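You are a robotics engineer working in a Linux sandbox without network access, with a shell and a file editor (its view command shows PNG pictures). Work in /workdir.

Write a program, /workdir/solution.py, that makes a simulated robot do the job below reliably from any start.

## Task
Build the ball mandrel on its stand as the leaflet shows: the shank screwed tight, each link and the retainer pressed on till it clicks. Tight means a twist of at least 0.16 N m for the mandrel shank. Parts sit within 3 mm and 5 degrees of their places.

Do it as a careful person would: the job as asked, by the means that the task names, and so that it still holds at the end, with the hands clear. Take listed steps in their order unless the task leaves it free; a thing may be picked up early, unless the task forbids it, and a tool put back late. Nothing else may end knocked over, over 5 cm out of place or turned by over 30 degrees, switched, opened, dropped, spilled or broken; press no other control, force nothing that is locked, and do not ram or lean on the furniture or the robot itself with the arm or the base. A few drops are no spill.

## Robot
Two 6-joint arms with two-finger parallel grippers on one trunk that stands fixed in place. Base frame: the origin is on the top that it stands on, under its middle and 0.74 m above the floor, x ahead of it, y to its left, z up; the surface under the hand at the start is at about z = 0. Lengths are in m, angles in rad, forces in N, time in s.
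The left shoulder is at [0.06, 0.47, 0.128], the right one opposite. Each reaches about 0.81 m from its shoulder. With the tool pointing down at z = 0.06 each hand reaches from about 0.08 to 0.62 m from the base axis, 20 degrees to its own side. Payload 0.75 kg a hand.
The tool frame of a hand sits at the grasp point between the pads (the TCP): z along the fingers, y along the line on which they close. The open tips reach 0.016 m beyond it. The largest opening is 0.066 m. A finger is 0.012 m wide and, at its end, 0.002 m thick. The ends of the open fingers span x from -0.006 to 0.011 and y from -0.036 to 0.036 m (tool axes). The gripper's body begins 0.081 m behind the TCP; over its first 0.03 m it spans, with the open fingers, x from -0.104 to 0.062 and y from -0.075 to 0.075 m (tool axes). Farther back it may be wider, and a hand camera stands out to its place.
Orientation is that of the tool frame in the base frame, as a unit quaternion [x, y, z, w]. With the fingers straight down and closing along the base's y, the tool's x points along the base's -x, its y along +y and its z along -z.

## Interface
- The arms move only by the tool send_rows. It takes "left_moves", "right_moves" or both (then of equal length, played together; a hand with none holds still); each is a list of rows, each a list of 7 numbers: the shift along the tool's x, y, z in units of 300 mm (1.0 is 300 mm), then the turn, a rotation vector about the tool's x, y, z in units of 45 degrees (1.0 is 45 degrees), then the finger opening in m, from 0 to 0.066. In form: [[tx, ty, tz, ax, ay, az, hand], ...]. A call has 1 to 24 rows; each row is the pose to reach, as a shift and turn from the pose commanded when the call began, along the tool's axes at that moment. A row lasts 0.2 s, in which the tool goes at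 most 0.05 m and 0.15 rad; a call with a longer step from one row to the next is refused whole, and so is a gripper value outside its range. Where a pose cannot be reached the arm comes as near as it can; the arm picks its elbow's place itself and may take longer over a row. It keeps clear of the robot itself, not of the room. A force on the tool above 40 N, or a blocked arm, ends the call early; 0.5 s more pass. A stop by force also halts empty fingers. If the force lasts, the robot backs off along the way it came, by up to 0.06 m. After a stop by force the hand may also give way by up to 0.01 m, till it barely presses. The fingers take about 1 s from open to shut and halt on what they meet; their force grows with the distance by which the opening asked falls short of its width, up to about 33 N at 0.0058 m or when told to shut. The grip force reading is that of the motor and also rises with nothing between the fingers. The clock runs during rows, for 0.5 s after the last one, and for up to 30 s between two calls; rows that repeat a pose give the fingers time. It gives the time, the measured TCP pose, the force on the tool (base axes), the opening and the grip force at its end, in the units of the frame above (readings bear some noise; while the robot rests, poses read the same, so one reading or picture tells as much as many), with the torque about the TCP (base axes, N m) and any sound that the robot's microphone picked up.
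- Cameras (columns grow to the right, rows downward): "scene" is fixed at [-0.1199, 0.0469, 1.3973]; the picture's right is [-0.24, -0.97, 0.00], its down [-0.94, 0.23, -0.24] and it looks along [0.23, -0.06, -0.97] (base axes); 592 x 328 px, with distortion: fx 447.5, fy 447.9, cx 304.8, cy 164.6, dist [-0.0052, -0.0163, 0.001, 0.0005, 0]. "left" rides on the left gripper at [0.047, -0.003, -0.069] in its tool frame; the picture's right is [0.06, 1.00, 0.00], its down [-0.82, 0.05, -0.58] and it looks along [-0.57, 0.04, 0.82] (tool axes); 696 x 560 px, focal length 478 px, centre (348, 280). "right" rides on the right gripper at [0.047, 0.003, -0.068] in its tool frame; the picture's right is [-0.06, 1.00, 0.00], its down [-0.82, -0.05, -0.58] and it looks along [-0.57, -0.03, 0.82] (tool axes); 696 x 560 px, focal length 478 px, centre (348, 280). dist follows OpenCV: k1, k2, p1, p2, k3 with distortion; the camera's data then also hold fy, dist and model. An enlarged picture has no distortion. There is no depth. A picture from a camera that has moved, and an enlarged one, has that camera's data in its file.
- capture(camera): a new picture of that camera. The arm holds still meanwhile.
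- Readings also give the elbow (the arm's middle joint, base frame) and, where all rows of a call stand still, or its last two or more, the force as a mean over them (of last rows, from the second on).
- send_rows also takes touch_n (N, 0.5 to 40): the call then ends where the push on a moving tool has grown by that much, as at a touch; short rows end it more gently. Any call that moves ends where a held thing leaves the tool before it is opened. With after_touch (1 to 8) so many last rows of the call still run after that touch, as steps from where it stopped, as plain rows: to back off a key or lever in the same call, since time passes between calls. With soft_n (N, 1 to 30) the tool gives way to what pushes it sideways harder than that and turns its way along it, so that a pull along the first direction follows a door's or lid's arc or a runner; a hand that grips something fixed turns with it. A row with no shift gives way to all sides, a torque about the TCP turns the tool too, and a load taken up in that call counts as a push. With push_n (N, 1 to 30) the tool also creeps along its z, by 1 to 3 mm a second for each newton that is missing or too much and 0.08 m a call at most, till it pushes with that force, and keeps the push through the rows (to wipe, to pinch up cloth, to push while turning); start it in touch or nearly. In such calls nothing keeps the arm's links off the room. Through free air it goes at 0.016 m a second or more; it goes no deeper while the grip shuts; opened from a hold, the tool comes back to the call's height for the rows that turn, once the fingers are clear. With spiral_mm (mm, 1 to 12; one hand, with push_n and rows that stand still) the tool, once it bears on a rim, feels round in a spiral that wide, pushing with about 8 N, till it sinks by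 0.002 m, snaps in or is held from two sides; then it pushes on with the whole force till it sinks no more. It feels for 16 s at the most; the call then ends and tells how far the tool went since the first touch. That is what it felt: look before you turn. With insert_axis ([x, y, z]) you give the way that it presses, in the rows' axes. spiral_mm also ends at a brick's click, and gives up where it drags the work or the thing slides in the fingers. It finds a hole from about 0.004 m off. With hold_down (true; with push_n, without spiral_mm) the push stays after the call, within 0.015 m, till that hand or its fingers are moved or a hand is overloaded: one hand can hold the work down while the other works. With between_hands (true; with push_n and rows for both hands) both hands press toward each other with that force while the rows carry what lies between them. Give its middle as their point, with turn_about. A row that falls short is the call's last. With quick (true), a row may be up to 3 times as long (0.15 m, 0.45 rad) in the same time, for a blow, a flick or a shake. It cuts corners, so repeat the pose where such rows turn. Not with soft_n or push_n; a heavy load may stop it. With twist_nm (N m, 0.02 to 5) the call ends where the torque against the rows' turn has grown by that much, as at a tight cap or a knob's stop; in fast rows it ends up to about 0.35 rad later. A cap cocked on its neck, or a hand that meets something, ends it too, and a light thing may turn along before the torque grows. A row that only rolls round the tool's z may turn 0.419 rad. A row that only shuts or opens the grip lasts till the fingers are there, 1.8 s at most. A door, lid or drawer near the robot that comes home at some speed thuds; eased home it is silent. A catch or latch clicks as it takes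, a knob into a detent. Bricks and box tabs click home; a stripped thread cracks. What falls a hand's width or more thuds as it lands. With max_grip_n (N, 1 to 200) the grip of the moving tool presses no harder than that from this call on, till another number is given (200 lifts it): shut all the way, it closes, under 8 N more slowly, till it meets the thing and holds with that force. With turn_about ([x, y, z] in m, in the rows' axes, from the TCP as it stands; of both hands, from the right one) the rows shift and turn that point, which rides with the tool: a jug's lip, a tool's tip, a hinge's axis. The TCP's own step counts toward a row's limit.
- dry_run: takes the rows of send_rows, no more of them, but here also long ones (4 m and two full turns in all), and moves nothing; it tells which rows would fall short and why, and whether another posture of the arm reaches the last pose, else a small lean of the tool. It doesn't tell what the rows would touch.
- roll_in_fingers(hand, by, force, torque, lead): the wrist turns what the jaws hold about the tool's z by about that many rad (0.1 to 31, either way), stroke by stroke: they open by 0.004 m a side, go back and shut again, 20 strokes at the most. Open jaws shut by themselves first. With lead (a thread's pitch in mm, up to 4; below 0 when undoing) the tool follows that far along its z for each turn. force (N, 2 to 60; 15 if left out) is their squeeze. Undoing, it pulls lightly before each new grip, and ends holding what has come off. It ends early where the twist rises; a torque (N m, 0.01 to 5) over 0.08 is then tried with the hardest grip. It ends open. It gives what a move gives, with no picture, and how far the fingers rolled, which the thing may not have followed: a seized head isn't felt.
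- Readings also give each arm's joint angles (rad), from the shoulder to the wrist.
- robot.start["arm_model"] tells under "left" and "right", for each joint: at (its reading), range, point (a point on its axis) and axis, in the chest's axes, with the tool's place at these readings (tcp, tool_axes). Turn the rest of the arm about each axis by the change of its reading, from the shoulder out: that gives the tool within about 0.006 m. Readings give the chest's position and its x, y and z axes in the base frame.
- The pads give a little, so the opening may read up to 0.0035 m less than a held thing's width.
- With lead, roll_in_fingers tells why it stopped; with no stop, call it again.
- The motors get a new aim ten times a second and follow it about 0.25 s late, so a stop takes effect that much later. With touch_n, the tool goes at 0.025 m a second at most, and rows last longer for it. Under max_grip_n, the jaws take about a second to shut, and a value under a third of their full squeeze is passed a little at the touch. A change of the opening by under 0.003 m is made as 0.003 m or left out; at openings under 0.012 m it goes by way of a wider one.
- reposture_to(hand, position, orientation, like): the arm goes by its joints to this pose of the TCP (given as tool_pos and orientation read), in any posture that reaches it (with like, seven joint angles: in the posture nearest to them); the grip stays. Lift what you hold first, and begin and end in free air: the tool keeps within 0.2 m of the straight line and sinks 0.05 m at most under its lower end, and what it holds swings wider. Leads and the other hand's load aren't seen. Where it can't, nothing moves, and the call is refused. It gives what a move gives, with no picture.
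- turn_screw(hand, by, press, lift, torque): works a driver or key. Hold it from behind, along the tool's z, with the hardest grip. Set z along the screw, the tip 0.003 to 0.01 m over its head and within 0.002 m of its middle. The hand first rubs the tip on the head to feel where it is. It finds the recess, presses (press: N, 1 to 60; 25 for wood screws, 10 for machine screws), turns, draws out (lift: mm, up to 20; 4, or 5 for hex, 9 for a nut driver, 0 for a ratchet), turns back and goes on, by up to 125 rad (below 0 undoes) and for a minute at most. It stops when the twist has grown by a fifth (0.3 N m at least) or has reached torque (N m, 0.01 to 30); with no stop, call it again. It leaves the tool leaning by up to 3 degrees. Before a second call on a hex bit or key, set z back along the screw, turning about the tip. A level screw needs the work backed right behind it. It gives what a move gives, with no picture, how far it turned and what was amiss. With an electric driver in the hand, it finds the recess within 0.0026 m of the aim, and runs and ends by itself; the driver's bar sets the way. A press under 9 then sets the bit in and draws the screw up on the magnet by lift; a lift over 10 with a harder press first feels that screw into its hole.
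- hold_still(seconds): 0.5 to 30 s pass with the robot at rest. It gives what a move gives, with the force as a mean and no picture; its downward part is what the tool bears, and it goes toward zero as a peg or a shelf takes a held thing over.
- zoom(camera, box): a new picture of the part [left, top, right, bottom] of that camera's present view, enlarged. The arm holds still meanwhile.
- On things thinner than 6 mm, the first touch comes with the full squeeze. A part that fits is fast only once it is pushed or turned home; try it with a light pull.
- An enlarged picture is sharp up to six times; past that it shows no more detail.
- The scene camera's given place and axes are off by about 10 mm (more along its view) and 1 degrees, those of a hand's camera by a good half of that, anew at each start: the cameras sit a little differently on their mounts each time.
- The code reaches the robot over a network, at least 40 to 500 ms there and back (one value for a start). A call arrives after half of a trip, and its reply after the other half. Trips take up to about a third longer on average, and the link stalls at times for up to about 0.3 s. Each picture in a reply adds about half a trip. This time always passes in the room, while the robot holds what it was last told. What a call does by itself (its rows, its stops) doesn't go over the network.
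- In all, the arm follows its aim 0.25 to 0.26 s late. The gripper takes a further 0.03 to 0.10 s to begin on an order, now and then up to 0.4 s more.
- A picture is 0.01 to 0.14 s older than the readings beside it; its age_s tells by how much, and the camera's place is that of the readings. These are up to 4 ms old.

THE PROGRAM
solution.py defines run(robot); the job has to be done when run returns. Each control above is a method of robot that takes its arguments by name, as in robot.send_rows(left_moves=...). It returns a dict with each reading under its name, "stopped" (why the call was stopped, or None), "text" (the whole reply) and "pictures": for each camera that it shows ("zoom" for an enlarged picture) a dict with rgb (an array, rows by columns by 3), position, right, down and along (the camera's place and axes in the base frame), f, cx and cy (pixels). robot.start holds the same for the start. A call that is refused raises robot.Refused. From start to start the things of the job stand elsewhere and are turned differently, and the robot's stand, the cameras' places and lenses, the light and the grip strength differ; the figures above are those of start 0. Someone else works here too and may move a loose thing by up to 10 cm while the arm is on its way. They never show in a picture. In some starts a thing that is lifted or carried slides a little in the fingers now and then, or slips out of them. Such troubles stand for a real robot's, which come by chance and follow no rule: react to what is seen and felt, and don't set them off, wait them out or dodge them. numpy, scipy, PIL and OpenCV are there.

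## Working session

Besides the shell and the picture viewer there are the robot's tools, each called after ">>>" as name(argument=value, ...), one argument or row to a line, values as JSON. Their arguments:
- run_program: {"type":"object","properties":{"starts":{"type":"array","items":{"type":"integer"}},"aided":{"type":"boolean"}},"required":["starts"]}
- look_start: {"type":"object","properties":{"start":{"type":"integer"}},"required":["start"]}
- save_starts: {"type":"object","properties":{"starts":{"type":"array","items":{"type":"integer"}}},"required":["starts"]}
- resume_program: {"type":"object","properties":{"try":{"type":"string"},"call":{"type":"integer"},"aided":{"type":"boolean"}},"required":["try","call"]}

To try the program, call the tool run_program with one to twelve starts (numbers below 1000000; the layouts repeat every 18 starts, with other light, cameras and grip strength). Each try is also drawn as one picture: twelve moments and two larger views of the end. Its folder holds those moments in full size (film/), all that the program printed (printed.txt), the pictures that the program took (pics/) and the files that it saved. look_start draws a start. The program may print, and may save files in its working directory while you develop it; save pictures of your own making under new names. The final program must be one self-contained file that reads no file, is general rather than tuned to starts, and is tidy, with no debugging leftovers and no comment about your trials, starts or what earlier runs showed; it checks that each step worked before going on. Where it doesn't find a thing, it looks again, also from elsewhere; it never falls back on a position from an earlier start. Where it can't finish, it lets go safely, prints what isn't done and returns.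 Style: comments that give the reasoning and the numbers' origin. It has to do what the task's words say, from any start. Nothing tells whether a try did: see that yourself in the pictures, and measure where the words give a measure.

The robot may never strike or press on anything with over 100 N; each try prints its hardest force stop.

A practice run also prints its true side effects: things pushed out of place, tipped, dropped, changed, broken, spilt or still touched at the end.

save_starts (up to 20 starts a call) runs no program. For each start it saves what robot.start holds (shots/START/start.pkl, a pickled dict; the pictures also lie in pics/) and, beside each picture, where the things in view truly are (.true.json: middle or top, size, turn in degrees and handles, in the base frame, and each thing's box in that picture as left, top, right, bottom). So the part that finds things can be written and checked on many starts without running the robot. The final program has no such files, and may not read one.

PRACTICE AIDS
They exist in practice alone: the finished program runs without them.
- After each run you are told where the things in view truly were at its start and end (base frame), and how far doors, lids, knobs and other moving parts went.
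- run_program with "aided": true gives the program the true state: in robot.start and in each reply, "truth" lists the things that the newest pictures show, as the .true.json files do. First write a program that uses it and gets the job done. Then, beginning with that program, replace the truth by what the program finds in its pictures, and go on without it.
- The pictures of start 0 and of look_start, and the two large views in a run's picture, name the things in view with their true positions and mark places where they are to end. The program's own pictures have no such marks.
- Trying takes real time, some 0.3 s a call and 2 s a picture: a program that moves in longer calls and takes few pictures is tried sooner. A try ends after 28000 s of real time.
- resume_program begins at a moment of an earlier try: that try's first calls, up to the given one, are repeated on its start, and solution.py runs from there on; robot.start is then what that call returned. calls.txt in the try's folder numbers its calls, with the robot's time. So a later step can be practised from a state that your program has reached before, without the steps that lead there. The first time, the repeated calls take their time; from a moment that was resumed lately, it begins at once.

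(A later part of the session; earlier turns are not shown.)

```bash
cd /workdir && cat src/f_room.py src/g_find.py src/h_job.py
```

```text
# ---------------------------------------------------------------- what stands where

class Part:
    """One of the mandrel's parts. Its frame has the origin in the bottom face and z up its axis."""

    def __init__(self, kind, pose):
        self.kind, self.shape, self.pose = kind, SHAPES[kind], pose

    @property
    def middle(self):
        return put(self.pose, self.shape.bulk)

    @property
    def tilt(self):
        return float(np.arccos(np.clip(self.pose[2, 2], -1, 1)))

    @property
    def yaw(self):
        return bearing(np.cross(self.pose[:3, 1], UP))

    @property
    def balls(self):
        return put_balls(self.pose, self.shape.balls)


def resting(shape, point, yaw, tilt):
    """The pose of a shape on the table with its bulk over a point, its axis tilted toward yaw."""
    axes = rot(yaw * UP) @ rot(tilt * Y)
    place = np.array([point[0], point[1], 0]) - axes @ shape.bulk
    place[2] = (shape.r * np.sin(tilt) - shape.z * np.cos(tilt)).max()
    return frame(place, axes)


class Room:
    """The things that the arms have to keep off, and ways between them."""

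    # The robot's own mast, which leans back by 15 degrees, and the arms' pedestals, as balls.
    BODY = np.array([[0, 0, 0.015, 0.05], [0, 0, 0.065, 0.038]]
                    + [[-0.27 * (z - 0.07), 0, z, 0.022] for z in np.arange(0.1, 0.7, 0.02)]
                    + [[0.06, y, z, 0.065] for y in (-0.47, 0.47) for z in (0.02, 0.07, 0.12)]
                    + [[*([0.06, y, 0] + 0.075 * heading(k * np.pi / 6)), 0.03] for y in (-0.47, 0.47)
                       for k in range(12)])
    PLATE = np.array([[x, y, z] for x in (-40, 40) for y in (-60, 60) for z in (0, 17)]) * MM
    # On the way the arms pass over anything that may lie about unseen: the shank is 38 mm thick.
    LITTER = 0.038

    def __init__(self, arms):
        self.arms = arms
        self.stand = self.leaflet = None
        self.stack, self.loose = [], []
        self.margin = 0.04      # till the arms are surveyed
        self.dice = np.random.default_rng(0)

    def gauge(self, arm, but=()):
        """A function that tells how far each of some balls (rows) is from each thing (columns; the
        last one is the table), for all things but those named."""
        groups = [self.BODY] + [other.balls(other.joints) for other in self.arms if other not in (arm, *but)]
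        groups += [part.balls for part in self.stack + self.loose if part not in but]
        blocks = []
        if self.stand is not None:
            groups.append(put_balls(self.stand, POST.balls))
            blocks.append(Block(put(self.stand, self.PLATE)))
        if self.leaflet is not None:
            blocks.append(Block(put(self.leaflet, LEAFLET_BULK)))
        things, firsts = np.vstack(groups), np.cumsum([0] + [len(group) for group in groups[:-1]])

        def distances(balls):
            gaps = [np.minimum.reduceat(cdist(balls[:, :3], things[:, :3]) - things[:, 3], firsts, axis=1)]
            gaps += [(balls[:, :3] @ block.planes[:, :3].T + block.planes[:, 3]).max(1) for block in blocks]
            return np.column_stack(gaps + [balls[:, 2]]) - balls[:, 3:]
        return distances

    def routes(self, arm, goal):
        """Paths (lists of postures) from where an arm stands to a posture, simple ones first."""
        distances, load = self.gauge(arm), None if arm.held is None else arm.held.balls

        def gaps(joints):
            return distances(arm.balls(joints, max(arm.opening, arm.grip), load))

        start = arm.joints
        margins = np.full(gaps(start).shape[1], self.margin)
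        margins[-1] += self.LITTER
        # Near the path's ends, each ball may come a little closer to each thing than it is there.
        ends = [(end, gaps(end) - 0.3 * abs(gaps(end)) - MM) for end in (start, goal)]

        def free(a, b):
            for joints in np.linspace(a, b, int(abs(b - a).max() / 0.04) + 2):
                needed = np.minimum(*(tight + 0.06 * max(norm(joints - end) - 0.25, 0) for end, tight in ends))
                if (gaps(joints) < np.minimum(needed, margins)).any():
                    return False
            return True

        def raised(joints, by):
            return joints - by * np.eye(6)[1]

        def ideas():
            yield []
            for by in (0.15, 0.35, 0.6):
                yield [raised(start, by)]
                yield [raised(goal, by)]
                yield [raised(start, by), raised(goal, by)]
            for count in range(150):
                via = raised(start + self.dice.random(6) * (goal - start), 0.3) + self.dice.normal(0, 0.3, 6)
                yield [via] if count % 2 else [raised(start, 0.2), via, raised(goal, 0.2)]

        for vias in ideas():
            stops = [start] + vias + [goal]
            if (all(arm.chain.room(via) > 0.1 and via[4] > 0.25 and via[2] > 0.4 for via in vias)
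                    and all(free(a, b) for a, b in zip(stops, stops[1:]))):
                yield stops[1:]

    def go(self, arm, goal, then=()):
        """Takes an arm to a posture, if there is a way and the robot also lets it go on to those of then."""
        for path in islice(self.routes(arm, goal), 4):
            if arm.allows(path + list(then)):
                arm.travel(path)
                return True
        return False


class Survey:
    """The joints' zero errors put the hands some millimetres and degrees off their readings.
    Pictures of the stand from several postures give these errors, and the stand's pose with them."""

    def __init__(self, room):
        self.room, self.sights = room, []

    def add(self, arm, stand):
        self.sights.append((arm, arm.reading, arm.read_joints, inv(arm.pose) @ stand))
        arms = self.room.arms
        # The wrist's joints may be degrees off, those that carry the arm less.
        spread = np.tile([2, 1, 1, 3, 3, 3], 2) * DEG

        def stand_pose(x):
            return frame([x[0], x[1], 0], rot(x[2] * UP))

        def misfit(x):
            errors = dict(zip(arms, x[3:].reshape(2, 6)))
            gaps = [gap(by.corrected(reading, joints, errors[by]) @ seen, stand_pose(x)) / doubt(0.5, 0.2)
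                    for by, reading, joints, seen in self.sights]
            return np.r_[np.ravel(gaps), x[3:] / spread]

        first = np.r_[stand[:2, 3], bearing(stand[:3, 0]), np.ravel([each.errors for each in arms])]
        x = least_squares(misfit, first, loss="soft_l1", f_scale=2, x_scale=0.01).x
        self.room.stand = stand_pose(x)
        for each, errors in zip(arms, x[3:].reshape(2, 6)):
            each.errors = errors
        return misfit(x)


# ---------------------------------------------------------------- searching a picture

def find_leaflet(view):
    """The likeliest pose of the leaflet, a bright, printed rectangle of known size and slope, and
    before it how well that fits: rim, print and edges each count up to 1."""
    light = np.log(view.smooth.min(2) + 10)
    size = int(0.05 * view.f / max(view.eye[2], 0.5)) | 1
    paper = cv2.morphologyEx(light, cv2.MORPH_CLOSE, np.ones((size, size), np.uint8))
    ink = cv2.blur(np.clip(paper - light - 0.12, 0, 0.3), (size, size))
    paper -= np.median(paper)

    def on_page(across, up):
        return PAGE[0] + np.outer(across, PAGE[1] - PAGE[0]) + np.outer(up, PAGE[3] - PAGE[0])

    # Samples 15 mm inside and outside the rim, and all over the page.
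    steps, ones = np.linspace(0.08, 0.92, 8), np.ones(8)
    inner, outer = (on_page(np.r_[steps, steps, ones * by / 420, 1 - ones * by / 420],
                            np.r_[ones * by / 297, 1 - ones * by / 297, steps, steps]) for by in (15, -15))
    middle = on_page(*np.mgrid[0.1:0.9:6j, 0.12:0.8:4j].reshape(2, -1))
    places = np.c_[np.mgrid[-0.8:0.9:0.015, -0.7:0.7:0.015].reshape(2, -1).T, np.zeros(114 * 94)]
    places = places[(np.linalg.norm(places, axis=1) < 0.85) & view.inside(view.project(places), -60)]
    found = []
    for yaw in np.arange(0, 360, 5) * DEG:
        turn = rot(yaw * UP)
        spots = places[unit((places - view.eye) * [1, 1, 0]) @ turn[:, 1] > -0.1]

        def sample(picture, points):
            pixels = view.project(spots[:, None] + points @ turn.T).astype(np.float32)
            return cv2.remap(picture, pixels, None, cv2.INTER_LINEAR, borderValue=np.nan)

        if len(spots):
            rim = np.nan_to_num(np.clip(sample(paper, inner) - sample(paper, outer), -0.1, 0.1) / 0.1, nan=0.2)
            printed = np.minimum(np.clip(sample(ink, middle) / 0.03, 0, 1), 1 + sample(paper, middle) / 0.15)
            spilt = np.clip(sample(ink, outer) / 0.06, 0, 1)
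            merit = rim.mean(1) + np.nan_to_num(printed.clip(-1, 1), nan=0.4).mean(1) - 0.3 * np.nan_to_num(spilt).mean(1)
            found.append((merit.max(), frame(spots[merit.argmax()], turn)))
    rim = Lines(PAGE[[0, 1, 2, 3, 0]])
    fits = [(merit, refine(view, rim, pose, PAGE[:2].mean(0), pose, doubt((20, 20, 3), (0.5, 0.5, 5)), 0.008))
            for merit, pose in sorted(found, key=lambda item: -item[0])[:3]]
    merit, fit = max(fits, key=lambda item: item[0] + item[1].score)
    return merit + fit.score, flat(fit.pose)


# The table within the arms' reach, in cells of 3 mm, at about the height of the parts' middles.
CELL = 3 * MM
TABLE = np.dstack([*np.mgrid[-0.3:0.75:CELL, -0.6:0.6:CELL], np.full((350, 400), 0.012)])


def spots(view, balls, hulls, large=False):
    """Places that differ from the table round them, the plainest first, each with its colour. large
    asks for brass of the stand's size. What lies behind the balls or the hulls (sets of corners) is left out."""
    covered = np.zeros(view.size[::-1], np.uint8)
    for ball in balls[view.depth(balls[:, :3]) > 1.5 * balls[:, 3]]:
        cv2.circle(covered, view.project(ball[:3]).astype(int), int(view.f * ball[3] / view.depth(ball[:3])), 1, -1)
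    for corners in hulls:
        if view.depth(corners).min() > 0.01:
            cv2.fillConvexPoly(covered, cv2.convexHull(view.project(corners).astype(np.int32)), 1)
    pixels = view.project(TABLE).astype(np.float32)
    free = cv2.remap(covered, pixels, None, cv2.INTER_NEAREST, borderValue=1) == 0
    colours = view.colours(pixels)
    core = free & (np.linalg.norm(TABLE - [0.25, 0, 0], axis=2) < 0.3)
    if core.sum() < 500:
        return []
    table = np.median(colours[core], 0)
    colours[~free] = table

    def against(ground):
        change = np.log((colours + 12) / (ground + 12.0))
        return change.mean(2), change[..., 0] - change[..., 2]

    light, warmth = against(table)
    bare = free & (abs(light) < 0.4) & (abs(warmth) < 0.12)
    if large:
        strength = cv2.GaussianBlur(warmth.clip(-0.4, 0.4), (0, 0), 0.025 / CELL)
    else:
        light, warmth = against(cv2.medianBlur(colours.astype(np.uint8), 45))
        strength = cv2.GaussianBlur(np.minimum(abs(light) + abs(warmth), 0.7), (0, 0), 0.006 / CELL)
        # Less whatever runs on straight for 12 cm: edges of the table, joints in the floor, poles.
        strokes = [cv2.line(np.zeros((41, 41), np.uint8), *(np.int32(20.5 + side * heading(angle)[:2])
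                                                            for side in (-20, 20)), 1)
                   for angle in np.arange(0, 180, 10) * DEG]
        strength -= np.max([cv2.morphologyEx(strength, cv2.MORPH_OPEN, stroke) for stroke in strokes], 0)
        strength = cv2.GaussianBlur(strength, (0, 0), 0.008 / CELL)
    # A thing on the table has bare table on most sides; one on the floor or the next bench has not.
    around, apart = (81, 41) if large else (51, 13)
    bare, free = (cv2.blur(np.float32(cells), (around, around)) for cells in (bare, free))
    strength *= np.clip((bare / (free + 0.01) - 0.35) / 0.35, 0, 1)
    peaks = np.argwhere((strength == cv2.dilate(strength, np.ones((apart, apart), np.uint8))) & (strength > 0.06))
    warmth = cv2.GaussianBlur(warmth, (0, 0), 0.01 / CELL)
    return [(TABLE[i, j], warmth[i, j]) for i, j in sorted(peaks, key=lambda peak: -strength[tuple(peak)])]


def tint(view, shape, pose):
    """How much lighter and how much warmer than its surroundings a thing looks (logarithms)."""
    inside = np.zeros(view.size[::-1], np.uint8)
    cv2.fillConvexPoly(inside, cv2.convexHull(outline(view, shape, pose, 2 * MM, True)[1].astype(np.int32)), 1)
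    away = cv2.distanceTransform(1 - inside, cv2.DIST_L2, 3) * view.depth(pose[:3, 3]) / view.f
    thing, around = (np.log(view.smooth[pixels] + 12) for pixels in (inside > 0, (away > 3 * MM) & (away < 0.025)))
    if not len(thing) or not len(around):
        return 0.0, 0.0
    # Shadows are left out by taking the lighter parts of both.
    return (np.percentile(thing.mean(1), 70) - np.percentile(around.mean(1), 60),
            np.mean(thing[:, 0] - thing[:, 2]) - np.median(around[:, 0] - around[:, 2]))


# The tilts (degrees) in which a part rests: a link lies on its collar and its ball end.
RESTS = {"shank": (90, 0), "steel link": (103, 0), "black link": (103, 0), "ball": (0, 90), "retainer": (0, 90, 180)}


def see_resting(view, kind, near, tilt, reach):
    """The best fit of a part that rests at that tilt with its bulk within reach of a point."""
    shape, spread = SHAPES[kind], doubt((20, 20, 6), (1.5, 1.5, 8))
    lying = 0 < tilt < 180
    fit = locate(view, shape, [resting(shape, near, yaw * DEG, tilt * DEG) for yaw in range(0, 360 * lying + 1, 15)],
                 shape.bulk, reach, spread, tries=8, grain=1.3 * MM)
    if lying and fit.score > 0.3:
        # Its gleams and its shadow run beside the true outline, and a barrel also fits end for end.
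        yaw = bearing(fit.pose[:3, 2])
        poses = [resting(shape, fit.pivot + heading(yaw + k * np.pi / 2) * by * MM, yaw + flip, tilt * DEG)
                 for k in range(4) for by in ((2, 5) if k % 2 else (2, 5, 10, 14)) for flip in (0, np.pi)]
        fit = max((refine(view, shape, pose, shape.bulk, pose, spread, 1.5 * MM) for pose in poses + [fit.pose]),
                  key=support)
    return fit


def is_coloured_like(kind, light, warmth):
    if kind == "retainer":
        return warmth < -0.35
    if kind in ("shank", "ball"):
        return warmth > 0.2
    return abs(warmth) < 0.25 and (light < -0.25) == (kind == "black link")


def as_it_rests(view, kind, fit, tilt):
    """The part that a fit stands for, slid along the line of sight till it rests on the table."""
    shape = SHAPES[kind]
    yaw = bearing(fit.pose[:3, 2]) if 0 < tilt < 180 else 0.0
    height = put(resting(shape, fit.pivot, yaw, tilt * DEG), shape.bulk)[2]
    return Part(kind, resting(shape, view.on_level(view.project(fit.pivot), height), yaw, tilt * DEG))


def identify(view, place, warmth, least):
    """The part that lies at a spot of that colour, if one fits with a score of least; else None.
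    The shapes of the two links differ too little to tell them apart, so their colour does."""
    links = ["steel link", "black link"]
    kinds = ["shank", "ball"] * bool(warmth > 0.05) + links * bool(-0.25 < warmth < 0.4) + ["retainer"] * bool(warmth < -0.08)
    found = None
    for kind in kinds:
        for tilt in RESTS[kind]:
            fit = see_resting(view, kind, place, tilt, 0.02)
            # The rarer rests have plainer outlines, which fit by chance more easily.
            merit = fit.score - 0.15 * (tilt != RESTS[kind][0])
            # So does the sliver of a part that would mostly be hidden.
            in_sight, whole = (len(outline(view, SHAPES[kind], fit.pose, 2 * MM, every)[0]) for every in (False, True))
            merit *= min(1, in_sight / (0.75 * whole + 1))
            for name in (links if kind in links else [kind]) * (merit > least):
                if is_coloured_like(name, *tint(view, SHAPES[kind], fit.pose)):
                    least, found = merit, as_it_rests(view, name, fit, tilt)
                    seen = tint(view, SHAPES[kind], fit.pose)  #DEV
    if found: log("  identified", found.kind, round(least, 2), found.middle.round(3), round(found.tilt / DEG), np.round(seen, 2))  #DEV
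    return found


def see_stand(view, guesses, reach, spread):
    pivot = 0.02 * UP
    poses = [pose for guess in guesses for pose in at_depths(view, guess, pivot, (-15, 0, 15))]
    return max((refine(view, STAND, pose, pivot, pose, spread, 2 * MM, (8, 6, 5, 4, 3, 2, 1.5, 1.2, 1, 1))
                for _, pose in search(view, STAND, poses, pivot, reach, 2 * MM)[:3]), key=lambda fit: fit.score)
# ---------------------------------------------------------------- finding one's way about

class Bench:
    """The arms, the cameras and what is known of the things on the table."""

    # Places (x, y, heading in degrees) for the left hand, from which it looks over the table;
    # they lie higher than the leaflet's top. The right hand takes their mirror images.
    OUTLOOKS = ((0.3, 0.3, -60), (0.3, 0.2, -20), (0.3, 0.25, -120))

    def __init__(self, robot):
        self.robot = robot
        self.arms = [Arm(robot, name) for name in ("left", "right")]
        self.scene = Scene(robot)
        self.room = Room(self.arms)
        self.survey = Survey(self.room)
        self.letdowns = []      # places where a hand found no part although one had been made out

    def other(self, arm):
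        return self.arms[1 - self.arms.index(arm)]

    def park(self, arm):
        """High up on its own side, where it is clear of the work and hides little."""
        joints = arm.chain.inverse(frame([0.3, 0.45 * arm.side, 0.33], tool_axes(-0.08 * arm.side, 0)))
        if arm.held is None:
            arm.grip = OPEN
        if abs(joints - arm.joints).max() < 0.15:
            return
        if self.room.leaflet is None:
            arm.travel([arm.joints - 0.3 * np.eye(6)[1], joints])
        elif not self.room.go(arm, joints):
            raise Trouble("there is no way home for the %s arm" % arm.name)

    def cameras(self):
        """The scene camera with the arms out of its way, then the hands' cameras from several places."""
        for arm in self.arms:
            self.park(arm)
        yield self.scene
        for arm in self.arms:
            for x, y, yaw in self.OUTLOOKS:
                joints = arm.solve(frame([x, y * arm.side, 0.31], tool_axes(yaw * arm.side * DEG, -10 * DEG)))
                if joints is not None and self.room.go(arm, joints):
                    yield arm
            yield self.scene
            self.park(arm)

    def spots(self, view, large=False):
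        room = self.room
        balls = np.vstack([room.BODY] + [arm.balls(arm.joints) for arm in self.arms] + [p.balls for p in room.stack])
        hulls = [] if room.leaflet is None else [put(room.leaflet, PAGE * 1.05)]
        if not large:
            hulls += [put(room.stand, room.PLATE * scale) for scale in ([1.03, 1.03, 0.7], [0.3, 0.2, 3.4])]
        return spots(view, balls, hulls, large)

    def find_fixtures(self):
        """The leaflet, which is the one tall thing about, and the stand."""
        room, leaflet = self.room, (0, None)
        for camera in self.cameras():
            view = camera.look()
            leaflet = max(leaflet, find_leaflet(view), key=lambda found: found[0])
            log("leaflet", round(leaflet[0], 2), leaflet[1][:2, 3].round(3), round(bearing(leaflet[1][:3, 0]) / DEG))  #DEV
            room.leaflet = leaflet[1] if leaflet[0] > 1.7 else None
            for place, _ in self.spots(view, large=True)[:4]:
                if room.stand is None:
                    close = camera.look(place, 0.22)
                    guesses = [frame(place * [1, 1, 0], rot(yaw * DEG * UP)) for yaw in range(0, 180, 10)]
                    fit = see_stand(close, guesses, 0.04, doubt(25, (2, 2, 8)))
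                    log("stand", round(fit.score, 2), fit.pose[:3, 3].round(3), np.round(tint(close, STAND, fit.pose), 2)); snap("stand", close, (STAND, fit.pose))  #DEV
                    if fit.score > 0.55 and tint(close, STAND, fit.pose)[1] > 0.15:
                        room.stand = flat(frame(close.on_level(close.project(fit.pivot), 0.02), fit.pose[:3, :3]))
            if room.stand is not None and leaflet[0] > 1.9:
                return
        if room.stand is None:
            raise Trouble("the stand is nowhere to be seen")
        room.leaflet = leaflet[1]

    def survey_arm(self, arm):
        """Looks at the stand from five postures that differ as much as the room allows."""
        self.park(self.other(arm))
        room, sights = self.room, []
        distances, target, postures = room.gauge(arm), room.stand[:3, 3] + 0.03 * UP, []
        for yaw, pitch, away in product(range(0, 360, 15), (0, 20, 40), (0.18, 0.23)):
            axes = tool_axes(yaw * DEG, pitch * DEG)
            pose = frame(target - axes @ put(arm.mount, away * UP), axes)
            joints = arm.solve(pose, 0.2)
            sight = np.c_[np.linspace(target, put(pose, arm.mount[:3, 3]), 10)[4:], np.zeros(6)]
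            if joints is not None and min(distances(arm.balls(joints)).min(), 2 * distances(sight).min()) > 0.05:
                if abs(joints[5]) < 2:
                    postures.append(joints)
        tried = []
        while postures and len(sights) < 5 and len(tried) < 10:
            # First the plainest posture, since nothing is known yet of the arm's errors.
            merits = [min(norm(joints - last) for last in tried) if tried else -norm(joints[[3, 5]])
                      for joints in postures]
            tried.append(postures.pop(int(np.argmax(merits))))
            if room.go(arm, tried[-1]):
                view = arm.look()
                guesses = [turned(room.stand, yaw * DEG * UP, target) for yaw in (-7, 0, 7)]
                fit = see_stand(view, guesses, 0.05 if len(sights) > 1 else 0.08, doubt(20, 8))
                log(arm.name, "stand", round(fit.score, 2), tried[-1].round(2), fmt(gap(fit.pose, room.stand))); snap("cal", view, (STAND, fit.pose))  #DEV
                if fit.score > 0.6:
                    sights.append(fit)
                    self.survey.add(arm, fit.pose)
        log(arm.name, "errors", (arm.errors / DEG).round(1), len(postures), room.stand[:2, 3])  #DEV
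        if len(sights) < 2:
            raise Trouble("the %s hand's camera cannot make out the stand" % arm.name)

    def aim_scene_camera(self):
        """The scene camera is off by centimetres on the table; the surveyed stand sets it right."""
        for arm in self.arms:
            self.park(arm)
        view = self.scene.look(self.room.stand[:3, 3], 0.24)
        fit = see_stand(view, [self.room.stand], 0.06, doubt(25, 1))
        log("scene", round(fit.score, 2), fmt(gap(fit.pose, self.room.stand)))  #DEV
        if fit.score > 0.55:
            correction = self.room.stand @ inv(fit.pose)
            self.scene.pose, self.room.leaflet = correction @ self.scene.pose, flat(correction @ self.room.leaflet)

    def prepare(self):
        for arm in self.arms:
            found = arm.find_mount(self.robot.start["pictures"][arm.name])
            self.park(arm)
            if not found:
                arm.find_mount(self.robot.capture(camera=arm.name)["pictures"][arm.name])
        self.find_fixtures()
        for arm in self.arms:
            self.survey_arm(arm)
        self.room.margin = 0.02
        self.aim_scene_camera()

    def take_stock(self, kinds):
        """Looks about till a loose part of each of the kinds is known."""
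        room = self.room

        def missing():
            return Counter(kinds) - Counter(part.kind for part in room.loose)

        for camera in self.cameras() if missing() else ():
            for place, warmth in self.spots(camera.look())[:14]:
                if missing() and all(norm((place - part.middle)[:2]) > 0.025 for part in room.loose):
                    view = camera.look(place, 0.15)
                    view.blockers += [(STAND, room.stand)] + [(part.shape, part.pose) for part in room.stack]
                    letdowns = sum(norm((place - known)[:2]) < 0.035 for known in self.letdowns)
                    part = identify(view, place, warmth, 0.55 + 0.12 * letdowns)
                    snap("spot", view, *([(part.shape, part.pose)] if part else []))  #DEV
                    if part and part.kind in kinds and all(norm(part.middle - known.middle) > 0.02
                                                           for known in room.loose):
                        room.loose.append(part)
            if not missing():
                break
        log("stock; missing", dict(missing()))  #DEV
```

```bash
cd /workdir && sed -n 1,360p src/i_job.py
```

```text
# ---------------------------------------------------------------- the job

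ORDER = ["shank", "ball", "steel link", "ball", "black link", "ball", "retainer"]

# pads: how high on the part it is gripped (mm); the shank near its centre of mass, or it swivels.
# depth: how far along the tool's z that point lies (mm); the tips stay some 4 mm off the table.
# slants: the least, best and greatest angle (degrees) between the fingers and the part's axis. At the
#   best one the hand's camera sees the part's mouth; beyond the others the fingers meet the stack.
# seat: the height (mm) of the face that carries the next part.
# free: how far (mm) it goes over the top of the stack before it meets a close fit.
# caught: how much farther (mm) it has to go to stay there when let go.
Handling = namedtuple("Handling", "pads depth slants seat free caught")
HANDLING = {"shank": Handling(34, 8, (-110, 68, 110), 60, 0, 5.5),
            "ball": Handling(9, 11, (-110, 25, 110), 18, 10, 2),
            "steel link": Handling(10, 9.5, (-92, 78, 85), 14, 0, 6),
            "black link": Handling(10, 9.5, (-92, 78, 85), 14, 0, 6),
            "retainer": Handling(9, 11, (-92, 25, 85), 18, 0, 6)}
PITCHES = np.arange(-35, 46, 10) * DEG      # within these the hand's body clears the table
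# Steps back from a grip (tool axes): till the tips are about to pass the part, till they are clear
# of it, and till the camera has all of it in sight.
NEAR, BACK, SIGHT = frame(-0.022 * UP), frame(-0.045 * UP), frame([0.02, 0, -0.06])
LEANS = (0, 12, 24, 36, -12, -24)   # degrees, for a hand that comes down over the stack
LEAD = 1.75 * MM                    # the stud's thread is M12

Grasp = namedtuple("Grasp", "cost arm part hold opening fits")


def slant(held):
    """The angle from the fingers to the axis of a part at that pose in the tool, about the tool's y."""
    return float(np.arctan2(-held[0, 2], -held[2, 2]))


def carrying(held, mouth, yaw):
    """The tool pose, heading that way, in which a part in the fingers stands upright at a point."""
    axes = tool_axes(yaw, slant(held))
    axes = rot(swing(axes @ held[:3, 2], UP)) @ axes
    return frame(mouth - axes @ held[:3, 3], axes)


def awkwardness(joints):
    return 0.25 * abs(joints[3]) + 0.1 * abs(joints[5]) + max(0, 0.8 - joints[4]) + max(0, 1.0 - joints[2])


class Job(Bench):

    def __init__(self, robot):
        super().__init__(robot)
        self.done, self.came_tight = 0, False

    def seat(self, count):
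        """Where a part belongs that has so many others under it."""
        height = POST_TOP + sum(HANDLING[kind].seat for kind in ORDER[:count]) * MM
        return self.room.stand[:3, 3] + height * UP

    def top(self):
        return max([STUD_TOP] + [part.pose[2, 3] + part.shape.height for part in self.room.stack])

    def withdraw(self, arm):
        """Leaves close quarters by the way that was noted on coming."""
        if arm.exit is not None:
            (pose, opening), arm.exit = arm.exit, None
            if arm.held is None and arm.grip < opening:
                arm.fingers(opening)
            arm.settle(pose, 6, 6, tries=3, pace=0.02)

    # ------------------------------------------------------------ picking up and putting down

    def placings(self, arm, held):
        """(cost, heading, posture over the stack, posture at the seat) for putting a held part on, best first."""
        room, found = self.room, []
        seat = self.seat(len(room.stack))
        distances, beside = room.gauge(arm, self.arms), room.gauge(arm, self.arms + room.stack)
        for yaw in np.arange(0, 360, 10) * DEG:
            over, down = (arm.solve(carrying(held, point, yaw), 0.2) for point in (self.over_stack(), seat))
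            if over is not None and down is not None:
                clearance = min(distances(arm.balls(over)).min(), beside(arm.balls(down)[FINGER_COUNT:]).min())
                if clearance > 0.008:
                    found.append((40 * max(0, 0.03 - clearance) + awkwardness(down), yaw, over, down))
        return sorted(found, key=lambda option: option[0])

    def over_stack(self):
        return self.room.stand[:3, 3] + (self.top() + 0.03) * UP

    def grasps(self, part):
        """The ways to take a loose part, best first. Those that don't fit the stand serve to move it."""
        handling, shape, found, placings = HANDLING[part.kind], part.shape, [], {}
        lying, heavy = abs(part.tilt - np.pi / 2) < 1, part.kind == "shank"
        least, best, most = handling.slants
        for arm in self.arms:
            distances = self.room.gauge(arm, self.arms + [part])
            for turn, pitch in product(range(0, 360, 90 if lying else 15), PITCHES):
                lengthwise = lying and turn % 180 == 90
                width = shape.height if lengthwise else 2 * shape.radius
                axes = tool_axes(part.yaw + turn * DEG, pitch)
                point = put(part.pose, shape.middle if lengthwise else handling.pads * MM * UP)
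                point[2] = max(point[2], handling.pads * MM if part.tilt == 0 else 9 * MM)
                pose = frame(point - axes @ [TIPS[0], 0, handling.depth * MM], axes)
                stops = [arm.solve(pose @ back) for back in (np.eye(4), NEAR, SIGHT)]
                if any(joints is None for joints in stops) or width > OPEN - 0.01:
                    continue
                # The fingers open less widely where something lies close by.
                for play in (9 * MM, 6 * MM, 3.5 * MM):
                    gaps = np.array([distances(arm.balls(joints, width + 2 * play)) for joints in stops])
                    fingers, hand = gaps[:, :FINGER_COUNT, :-1].min(), gaps[:, FINGER_COUNT:].min()
                    if fingers > 0.4 * play:
                        break
                if fingers < MM or hand < 0.008:
                    continue
                held = inv(pose) @ part.pose
                angle = round(slant(held) / DEG)
                if not lengthwise and least < angle < most and (arm, angle) not in placings:
                    placings[arm, angle] = self.placings(arm, held)
                fits = not lengthwise and bool(placings.get((arm, angle)))
                cost = (abs(abs(angle) - best) / 30 + 1.0 * (angle < -10) + awkwardness(stops[0])
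                        + 40 * max(0, 0.02 - hand) + 100 * max(0, 0.015 - fingers - play)
                        + 1.5 * (1 + heavy) * norm(point - arm.chain.shoulder) + 6 * heavy * max(0, 1.2 - stops[0][2])
                        + (placings[arm, angle][0][0] if fits else 10))
                found.append(Grasp(cost, arm, part, inv(held), width + 2 * play, fits))
        return sorted(found, key=lambda grasp: grasp.cost)

    def forget(self, part):
        """Forgets a loose part; it takes a better fit to believe in one there again."""
        self.room.loose.remove(part)
        self.letdowns.append(part.middle)

    def see_loose(self, arm, part, afresh):
        """Sets a loose part's pose right from the hand's camera; tells whether it lay about as thought."""
        view, before, tilt = arm.look(), Part(part.kind, part.pose), round(part.tilt / DEG)
        view.blockers.append((STAND, self.room.stand))
        if afresh:
            known = locate(view, part.shape, [part.pose], part.shape.bulk, 0.012, doubt((8, 8, 2), (1.5, 1.5, 8)))
            new = see_resting(view, part.kind, part.middle, tilt, 0.025)
            # Seen end-on, a part fits about as well turned end for end; then the earlier view decides.
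            fit = new if support(new) > support(known) + 0.08 * known.length else known
            part.pose = as_it_rests(view, part.kind, fit, tilt).pose
        spread = doubt((8, 8, 2), (1.5, 1.5, 5))
        fit = max(locate(view, part.shape, [part.pose], part.shape.bulk, 6 * MM, spread),
                  refine(view, part.shape, part.pose, part.shape.bulk, part.pose, spread, 0.7 * MM), key=support)
        light, warmth = tint(view, part.shape, fit.pose)
        log("  loose", round(fit.score, 2), fmt(gap(fit.pose, before.pose))[:3], round(light, 2), round(warmth, 2)); snap("loose", view, (part.shape, fit.pose))  #DEV
        if fit.score < 0.4:
            part.pose = before.pose
            self.forget(part)
            raise Trouble("the %s is no longer where it was" % part.kind)
        yaw = bearing(fit.pose[:3, 2]) if 0 < tilt < 180 else before.yaw
        part.pose = resting(part.shape, fit.pivot, yaw, before.tilt)
        # The hand's height is a little off, and it is the height as the hand sees it that counts.
        part.pose[2, 3] += np.clip(fit.pivot[2] - part.middle[2], -2 * MM, 2 * MM) * (not afresh)
        return norm(part.middle - before.middle) < 0.015 and abs(wrap(yaw - before.yaw)) < 15 * DEG

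    def see_held(self, arm, view):
        """Where the part sits in the fingers: it swivels and slides there."""
        held, pose = arm.held, arm.pose @ arm.held.pose
        pivot = HANDLING[held.kind].pads * MM * UP
        for swivels, reach in (((-12, -6, 0, 6, 12), 0.008), (range(-60, 61, 6), 0.02)):
            guesses = [guess for angle in swivels for guess in at_depths(
                view, turned(pose, angle * DEG * arm.pose[:3, 1], put(pose, pivot)), pivot, (-4, 0, 4))]
            fit = locate(view, held.shape, guesses, pivot, reach, doubt(4, 8), tries=3)
            if fit.score > 0.45:
                break
        seen = inv(arm.pose) @ fit.pose
        log("  held", round(fit.score, 2), (put(seen, pivot) / MM).round(1), "slant", round(slant(seen) / DEG, 1), "side", round(seen[1, 2] / DEG, 1), "w", arm.opening); snap("held", view, (held.shape, fit.pose))  #DEV
        if fit.score > 0.35:
            upright = turned(held.pose, swing(held.pose[:3, 2], seen[:3, 2]), np.zeros(3))
            held.pose = shifted(upright, put(seen, pivot) - put(upright, pivot))

    def shut_on(self, arm, part, width):
        arm.fingers(0)
        # The pads give by up to 3.5 mm.
        if not -5 * MM < arm.opening - width < 2 * MM:
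            raise Trouble("the fingers did not close on the %s as they should" % part.kind)

    def pick(self, parts):
        """Takes one of the parts by the best grasp to which there is a way; gives that grasp."""
        for grasp in sorted((grasp for part in parts for grasp in self.grasps(part)), key=lambda g: g.cost)[:12]:
            arm, part = grasp.arm, grasp.part
            self.park(self.other(arm))
            arm.grip = min(grasp.opening, OPEN)
            before, at = (arm.chain.inverse(part.pose @ grasp.hold @ back) for back in (SIGHT, np.eye(4)))
            if self.room.go(arm, before, [at]):
                break
        else:
            for part in parts:
                self.forget(part)
            raise Trouble("there is no way to take the %s" % parts[0].kind)
        log("pick", part.kind, arm.name, "slant", round(slant(inv(grasp.hold)) / DEG), "cost", round(grasp.cost, 2), "open", round(grasp.opening, 3), at.round(2), part.middle.round(3))  #DEV
        arm.settle(part.pose @ grasp.hold @ SIGHT, 4, 4)
        arm.exit = (arm.pose, arm.grip)
        if not self.see_loose(arm, part, afresh=True):
            raise Trouble("the %s lies otherwise than it seemed" % part.kind)
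        arm.settle(part.pose @ grasp.hold @ NEAR, 1.5, 3)
        if not self.see_loose(arm, part, afresh=False):
            raise Trouble("the %s has moved" % part.kind)
        arm.settle(part.pose @ grasp.hold, 1, 1.2, pace=0.008)
        try:
            self.shut_on(arm, part, 2 * part.shape.radius if abs(grasp.hold[2, 1]) < 0.5 else part.shape.height)
        except Trouble:
            self.forget(part)
            raise
        self.room.loose.remove(part)
        log("  shut", arm.opening, fmt(gap(part.pose @ grasp.hold, arm.pose)), round(arm.pushing, 1))  #DEV
        arm.held, arm.exit = Part(part.kind, inv(arm.pose) @ part.pose), None
        self.lift(arm)
        self.see_held(arm, arm.look())
        return grasp

    def lift(self, arm):
        """Raises a part off the table. A stretched arm cannot raise the shank without coming to the
        robot's force limit, so there it is first drawn nearer; 3 cm bend the elbow by about 0.3 rad."""
        inward = unit((arm.chain.shoulder - arm.pose[:3, 3]) * [1, 1, 0])
        for attempt in range(3):
            if attempt or (arm.held.kind == "shank" and arm.joints[2] < 0.85):
                arm.step(np.r_[0.03 * inward, 0, 0, 0], pace=0.005)
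            # Far out, a lift straight up would stretch the arm further.
            arm.step(np.r_[0.075 * UP + 0.05 * np.clip(1.1 - arm.joints[2], 0, 0.4) * inward, 0, 0, 0], pace=0.011)
            if not arm.cut_short or arm.pose[2, 3] > 0.06:
                return
        kind = arm.held.kind
        self.let_go(arm)
        raise Trouble("the %s cannot be lifted" % kind)

    def lower(self, arm, goal, entry, firm):
        """Lets a held part down toward a pose till it bears on something with firm (N). Nothing can
        touch it while it is more than entry above that pose, so the push read there is all friction."""
        friction = -np.inf
        for _ in range(45):
            miss = arm.miss(goal)
            left = -miss[2]
            if left > entry + 1.5 * MM or friction == -np.inf:
                friction = max(friction, arm.pushing)
            log("    ", fmt(miss)[:5], round(arm.pushing, 1), round(friction, 1))  #DEV
            if arm.pushing > min(friction + firm, 20) or left < -MM or arm.cut_short:
                return
            if left < entry - 4 * MM:
                # Once it is on, the pin guides it and the hand has to follow.
                arm.nudge(shifted(goal, -miss[:3] - 3.5 * MM * UP), rest=2)
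            else:
                wait = entry < left < entry + 4 * MM and norm(miss[:2]) > MM
                arm.nudge(shifted(goal, (left - (0.3 if wait else 2) * MM) * UP), rest=2)

    def put_down(self, arm):
        """Lays the held part on a free piece of the table, in the best rest that this grip allows."""
        held, room, found = arm.held, self.room, []

        def tilt(pitch):
            return np.arccos(np.clip((tool_axes(0, pitch) @ held.pose[:3, 2])[2], -1, 1))

        pitch = min(np.arange(-35, 46) * DEG, key=lambda pitch: min(
            abs(tilt(pitch) / DEG - rest) + 6 * k for k, rest in enumerate(RESTS[held.kind])))
        height = resting(held.shape, (0, 0), 0, tilt(pitch))[2, 3]
        self.park(self.other(arm))
        distances = room.gauge(arm)
        for x, y, yaw in room.dice.uniform([0.05, -0.3, -np.pi], [0.55, 0.3, np.pi], (400, 3)):
            axes = tool_axes(yaw, pitch)
            pose = frame([x, y, height] - axes @ held.pose[:3, 3], axes)
            over, down = (arm.solve(shifted(pose, up * UP), 0.2) for up in (0.05, 0))
            if over is not None and down is not None:
                hand = distances(arm.balls(down)[FINGER_COUNT:]).min()
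                part = distances(put_balls(pose, held.balls))[:, :-1].min()
                if min(hand, part / 4) > 0.008:
                    found.append((awkwardness(down) + 3 * np.hypot(x - 0.2, y) + 20 * max(0, 0.07 - part), pose, over, down))
        for _, pose, over, down in sorted(found, key=lambda option: option[0])[:6]:
            if room.go(arm, over, [down]):
                break
        else:
            raise Trouble("there is no place to put the %s down" % held.kind)
        log("put down", held.kind, pose[:3, 3].round(3), round(tilt(pitch) / DEG))  #DEV
        arm.settle(shifted(pose, 0.012 * UP), 3, 3)
        self.lower(arm, shifted(pose, -3 * MM * UP), 7 * MM, 3)
        self.let_go(arm)

    def let_go(self, arm):
        arm.held, arm.exit = None, (arm.pose @ BACK, arm.opening + 0.016)
        self.withdraw(arm)

    def fetch(self, kind):
        """Gives the arm that holds a part of that kind, in a grip that fits the stand."""
        for arm in self.arms:
            if arm.held is not None:
                return arm
        for _ in range(4):
            # If looking for what is missing doesn't help, all that was known is doubted.
            for self.room.loose, self.letdowns in ((self.room.loose, self.letdowns), ([], [])):
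                self.take_stock(ORDER[len(self.room.stack):])
                parts = [part for part in self.room.loose if part.kind == kind]
                if parts:
                    break
            else:
                raise Lost("the %s is nowhere to be seen" % kind)
            grasp = self.pick(parts)
            if grasp.fits:
                return grasp.arm
            self.put_down(grasp.arm)
        raise Trouble("the %s cannot be taken in a way that fits the stand" % kind)

    # ------------------------------------------------------------ seeing the stack

    def watch(self, arm, across=None):
        """Brings an idle hand's camera to look at the stack's top from the side, if there is room.
        The working hand's camera, which heads across, judges distance poorly; this one makes up for it."""
        target, found, arm.grip = self.room.stand[:3, 3] + (self.top() - 0.005) * UP, [], OPEN
        distances, sight = self.room.gauge(arm), self.room.gauge(arm, self.room.stack)
        for side, (away, rise) in product(np.arange(10, 171, 10) * DEG * arm.side, ((0.3, 20), (0.38, 18), (0.24, 25))):
            # The camera looks 35 degrees off the fingers.
            axes = tool_axes(side + np.pi, (55 - rise) * DEG)
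            pose = frame(target - axes @ put(arm.mount, away * UP), axes)
            joints = arm.solve(pose, 0.15)
            if joints is not None:
                clearance = distances(arm.balls(joints)).min()
                line = sight(np.c_[np.linspace(target, put(pose, arm.mount[:3, 3]), 25)[3:], np.zeros(22)]).min()
                angle = 0 if across is None else abs(abs(wrap(side + np.pi - across)) - 115 * DEG)
                if clearance > 0.035 and line > 0.005:
                    found.append((angle + 30 * max(0, 0.03 - line) + 20 * max(0, 0.07 - clearance)
                                  + 0.15 * abs(joints - arm.joints).max() + 2 * abs(away - 0.3), joints))
        for _, joints in sorted(found, key=lambda option: option[0])[:4]:
            if abs(joints - arm.joints).max() < 0.1 or self.room.go(arm, joints):
                log("  watch", arm.name, round(_, 2))  #DEV
                return True
        log("  no watch")  #DEV
        return False

    def views(self, height, steepest=90 * DEG):
        """Pictures of the stack at that height, from the hands that are near and face it."""
        at, views = self.room.stand[:3, 3] + height * UP, {}
        for arm in self.arms:
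            camera = arm.pose @ arm.mount
            local, slope = put(inv(camera), at), np.arcsin(unit(camera[:3, 3] - at)[2])
            if 0 < local[2] < 0.45 and norm(local[:2]) < 0.55 * local[2] and slope < steepest:
                other = self.other(arm)
                views[arm] = arm.look(at, 0.12)
                views[arm].blockers += [(Block(corners), other.pose) for corners in both_fingers(FINGER_BULK, other.opening)]
        return views

    def against_stack(self, views, part, count, guesses, spread, expected=(0, 0, 0)):
        """How far a part's mouth is from where its pose has it, and how its axis lies; None if it isn't at
        any of the guessed poses. Each picture measures it against the count parts under it, so that the
        camera's own place doesn't matter. What no picture tells stays as expected, within spread (mm)."""
        members = [(POST, self.room.stand)] + [(under.shape, under.pose) for under in self.room.stack[:count]]
        stack, mouth = Group(members[-3:]), part.pose[:3, 3]
        pivot = self.seat(count) + 5 * MM * UP
        weight = np.diag(1 / (np.array(spread) * MM) ** 2)
        pull, fits = weight @ expected, []
        for view in views:
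            fingers, view.blockers = view.blockers, view.blockers + [(part.shape, part.pose)]
            base = locate(view, stack, [frame()], pivot, 8 * MM, doubt(2, 0.7))
            view.blockers = fingers + [(stack, base.pose)]
            fit = locate(view, part.shape, guesses, 4 * MM * UP, 7 * MM, doubt(2, 2), tries=3 + len(guesses) // 8)
            seen = (fit.pose[:3, 3] - mouth) - (base.pivot - pivot)
            log("   view", round(base.score, 2), round(fit.score, 2), "len", round(base.length / MM), round(fit.length / MM), "stack", ((base.pivot - pivot) / MM).round(1), "seen", (seen / MM).round(1), "tilt", (swing(part.pose[:3, 2], fit.pose[:3, 2]) / DEG).round(1)); snap("stack", view, (stack, base.pose), (part.shape, fit.pose))  #DEV
            view.blockers = fingers
            if base.score > 0.45 and min(base.length, fit.length) > 0.04:
                fits.append(fit)
                if fit.score > 0.4:
                    # Good to 0.35 mm across the line of sight, and to 3 per cent along it.
                    along = np.outer(*[unit(mouth - view.eye)] * 2)
                    trust = (np.eye(3) - along) / (0.35 * MM) ** 2 + along / (0.03 * norm(mouth - view.eye)) ** 2
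                    weight, pull = weight + trust, pull + trust @ seen
        if not fits:
            raise Hidden("the stack cannot be made out")
        best = max(fits, key=lambda fit: fit.score)
```

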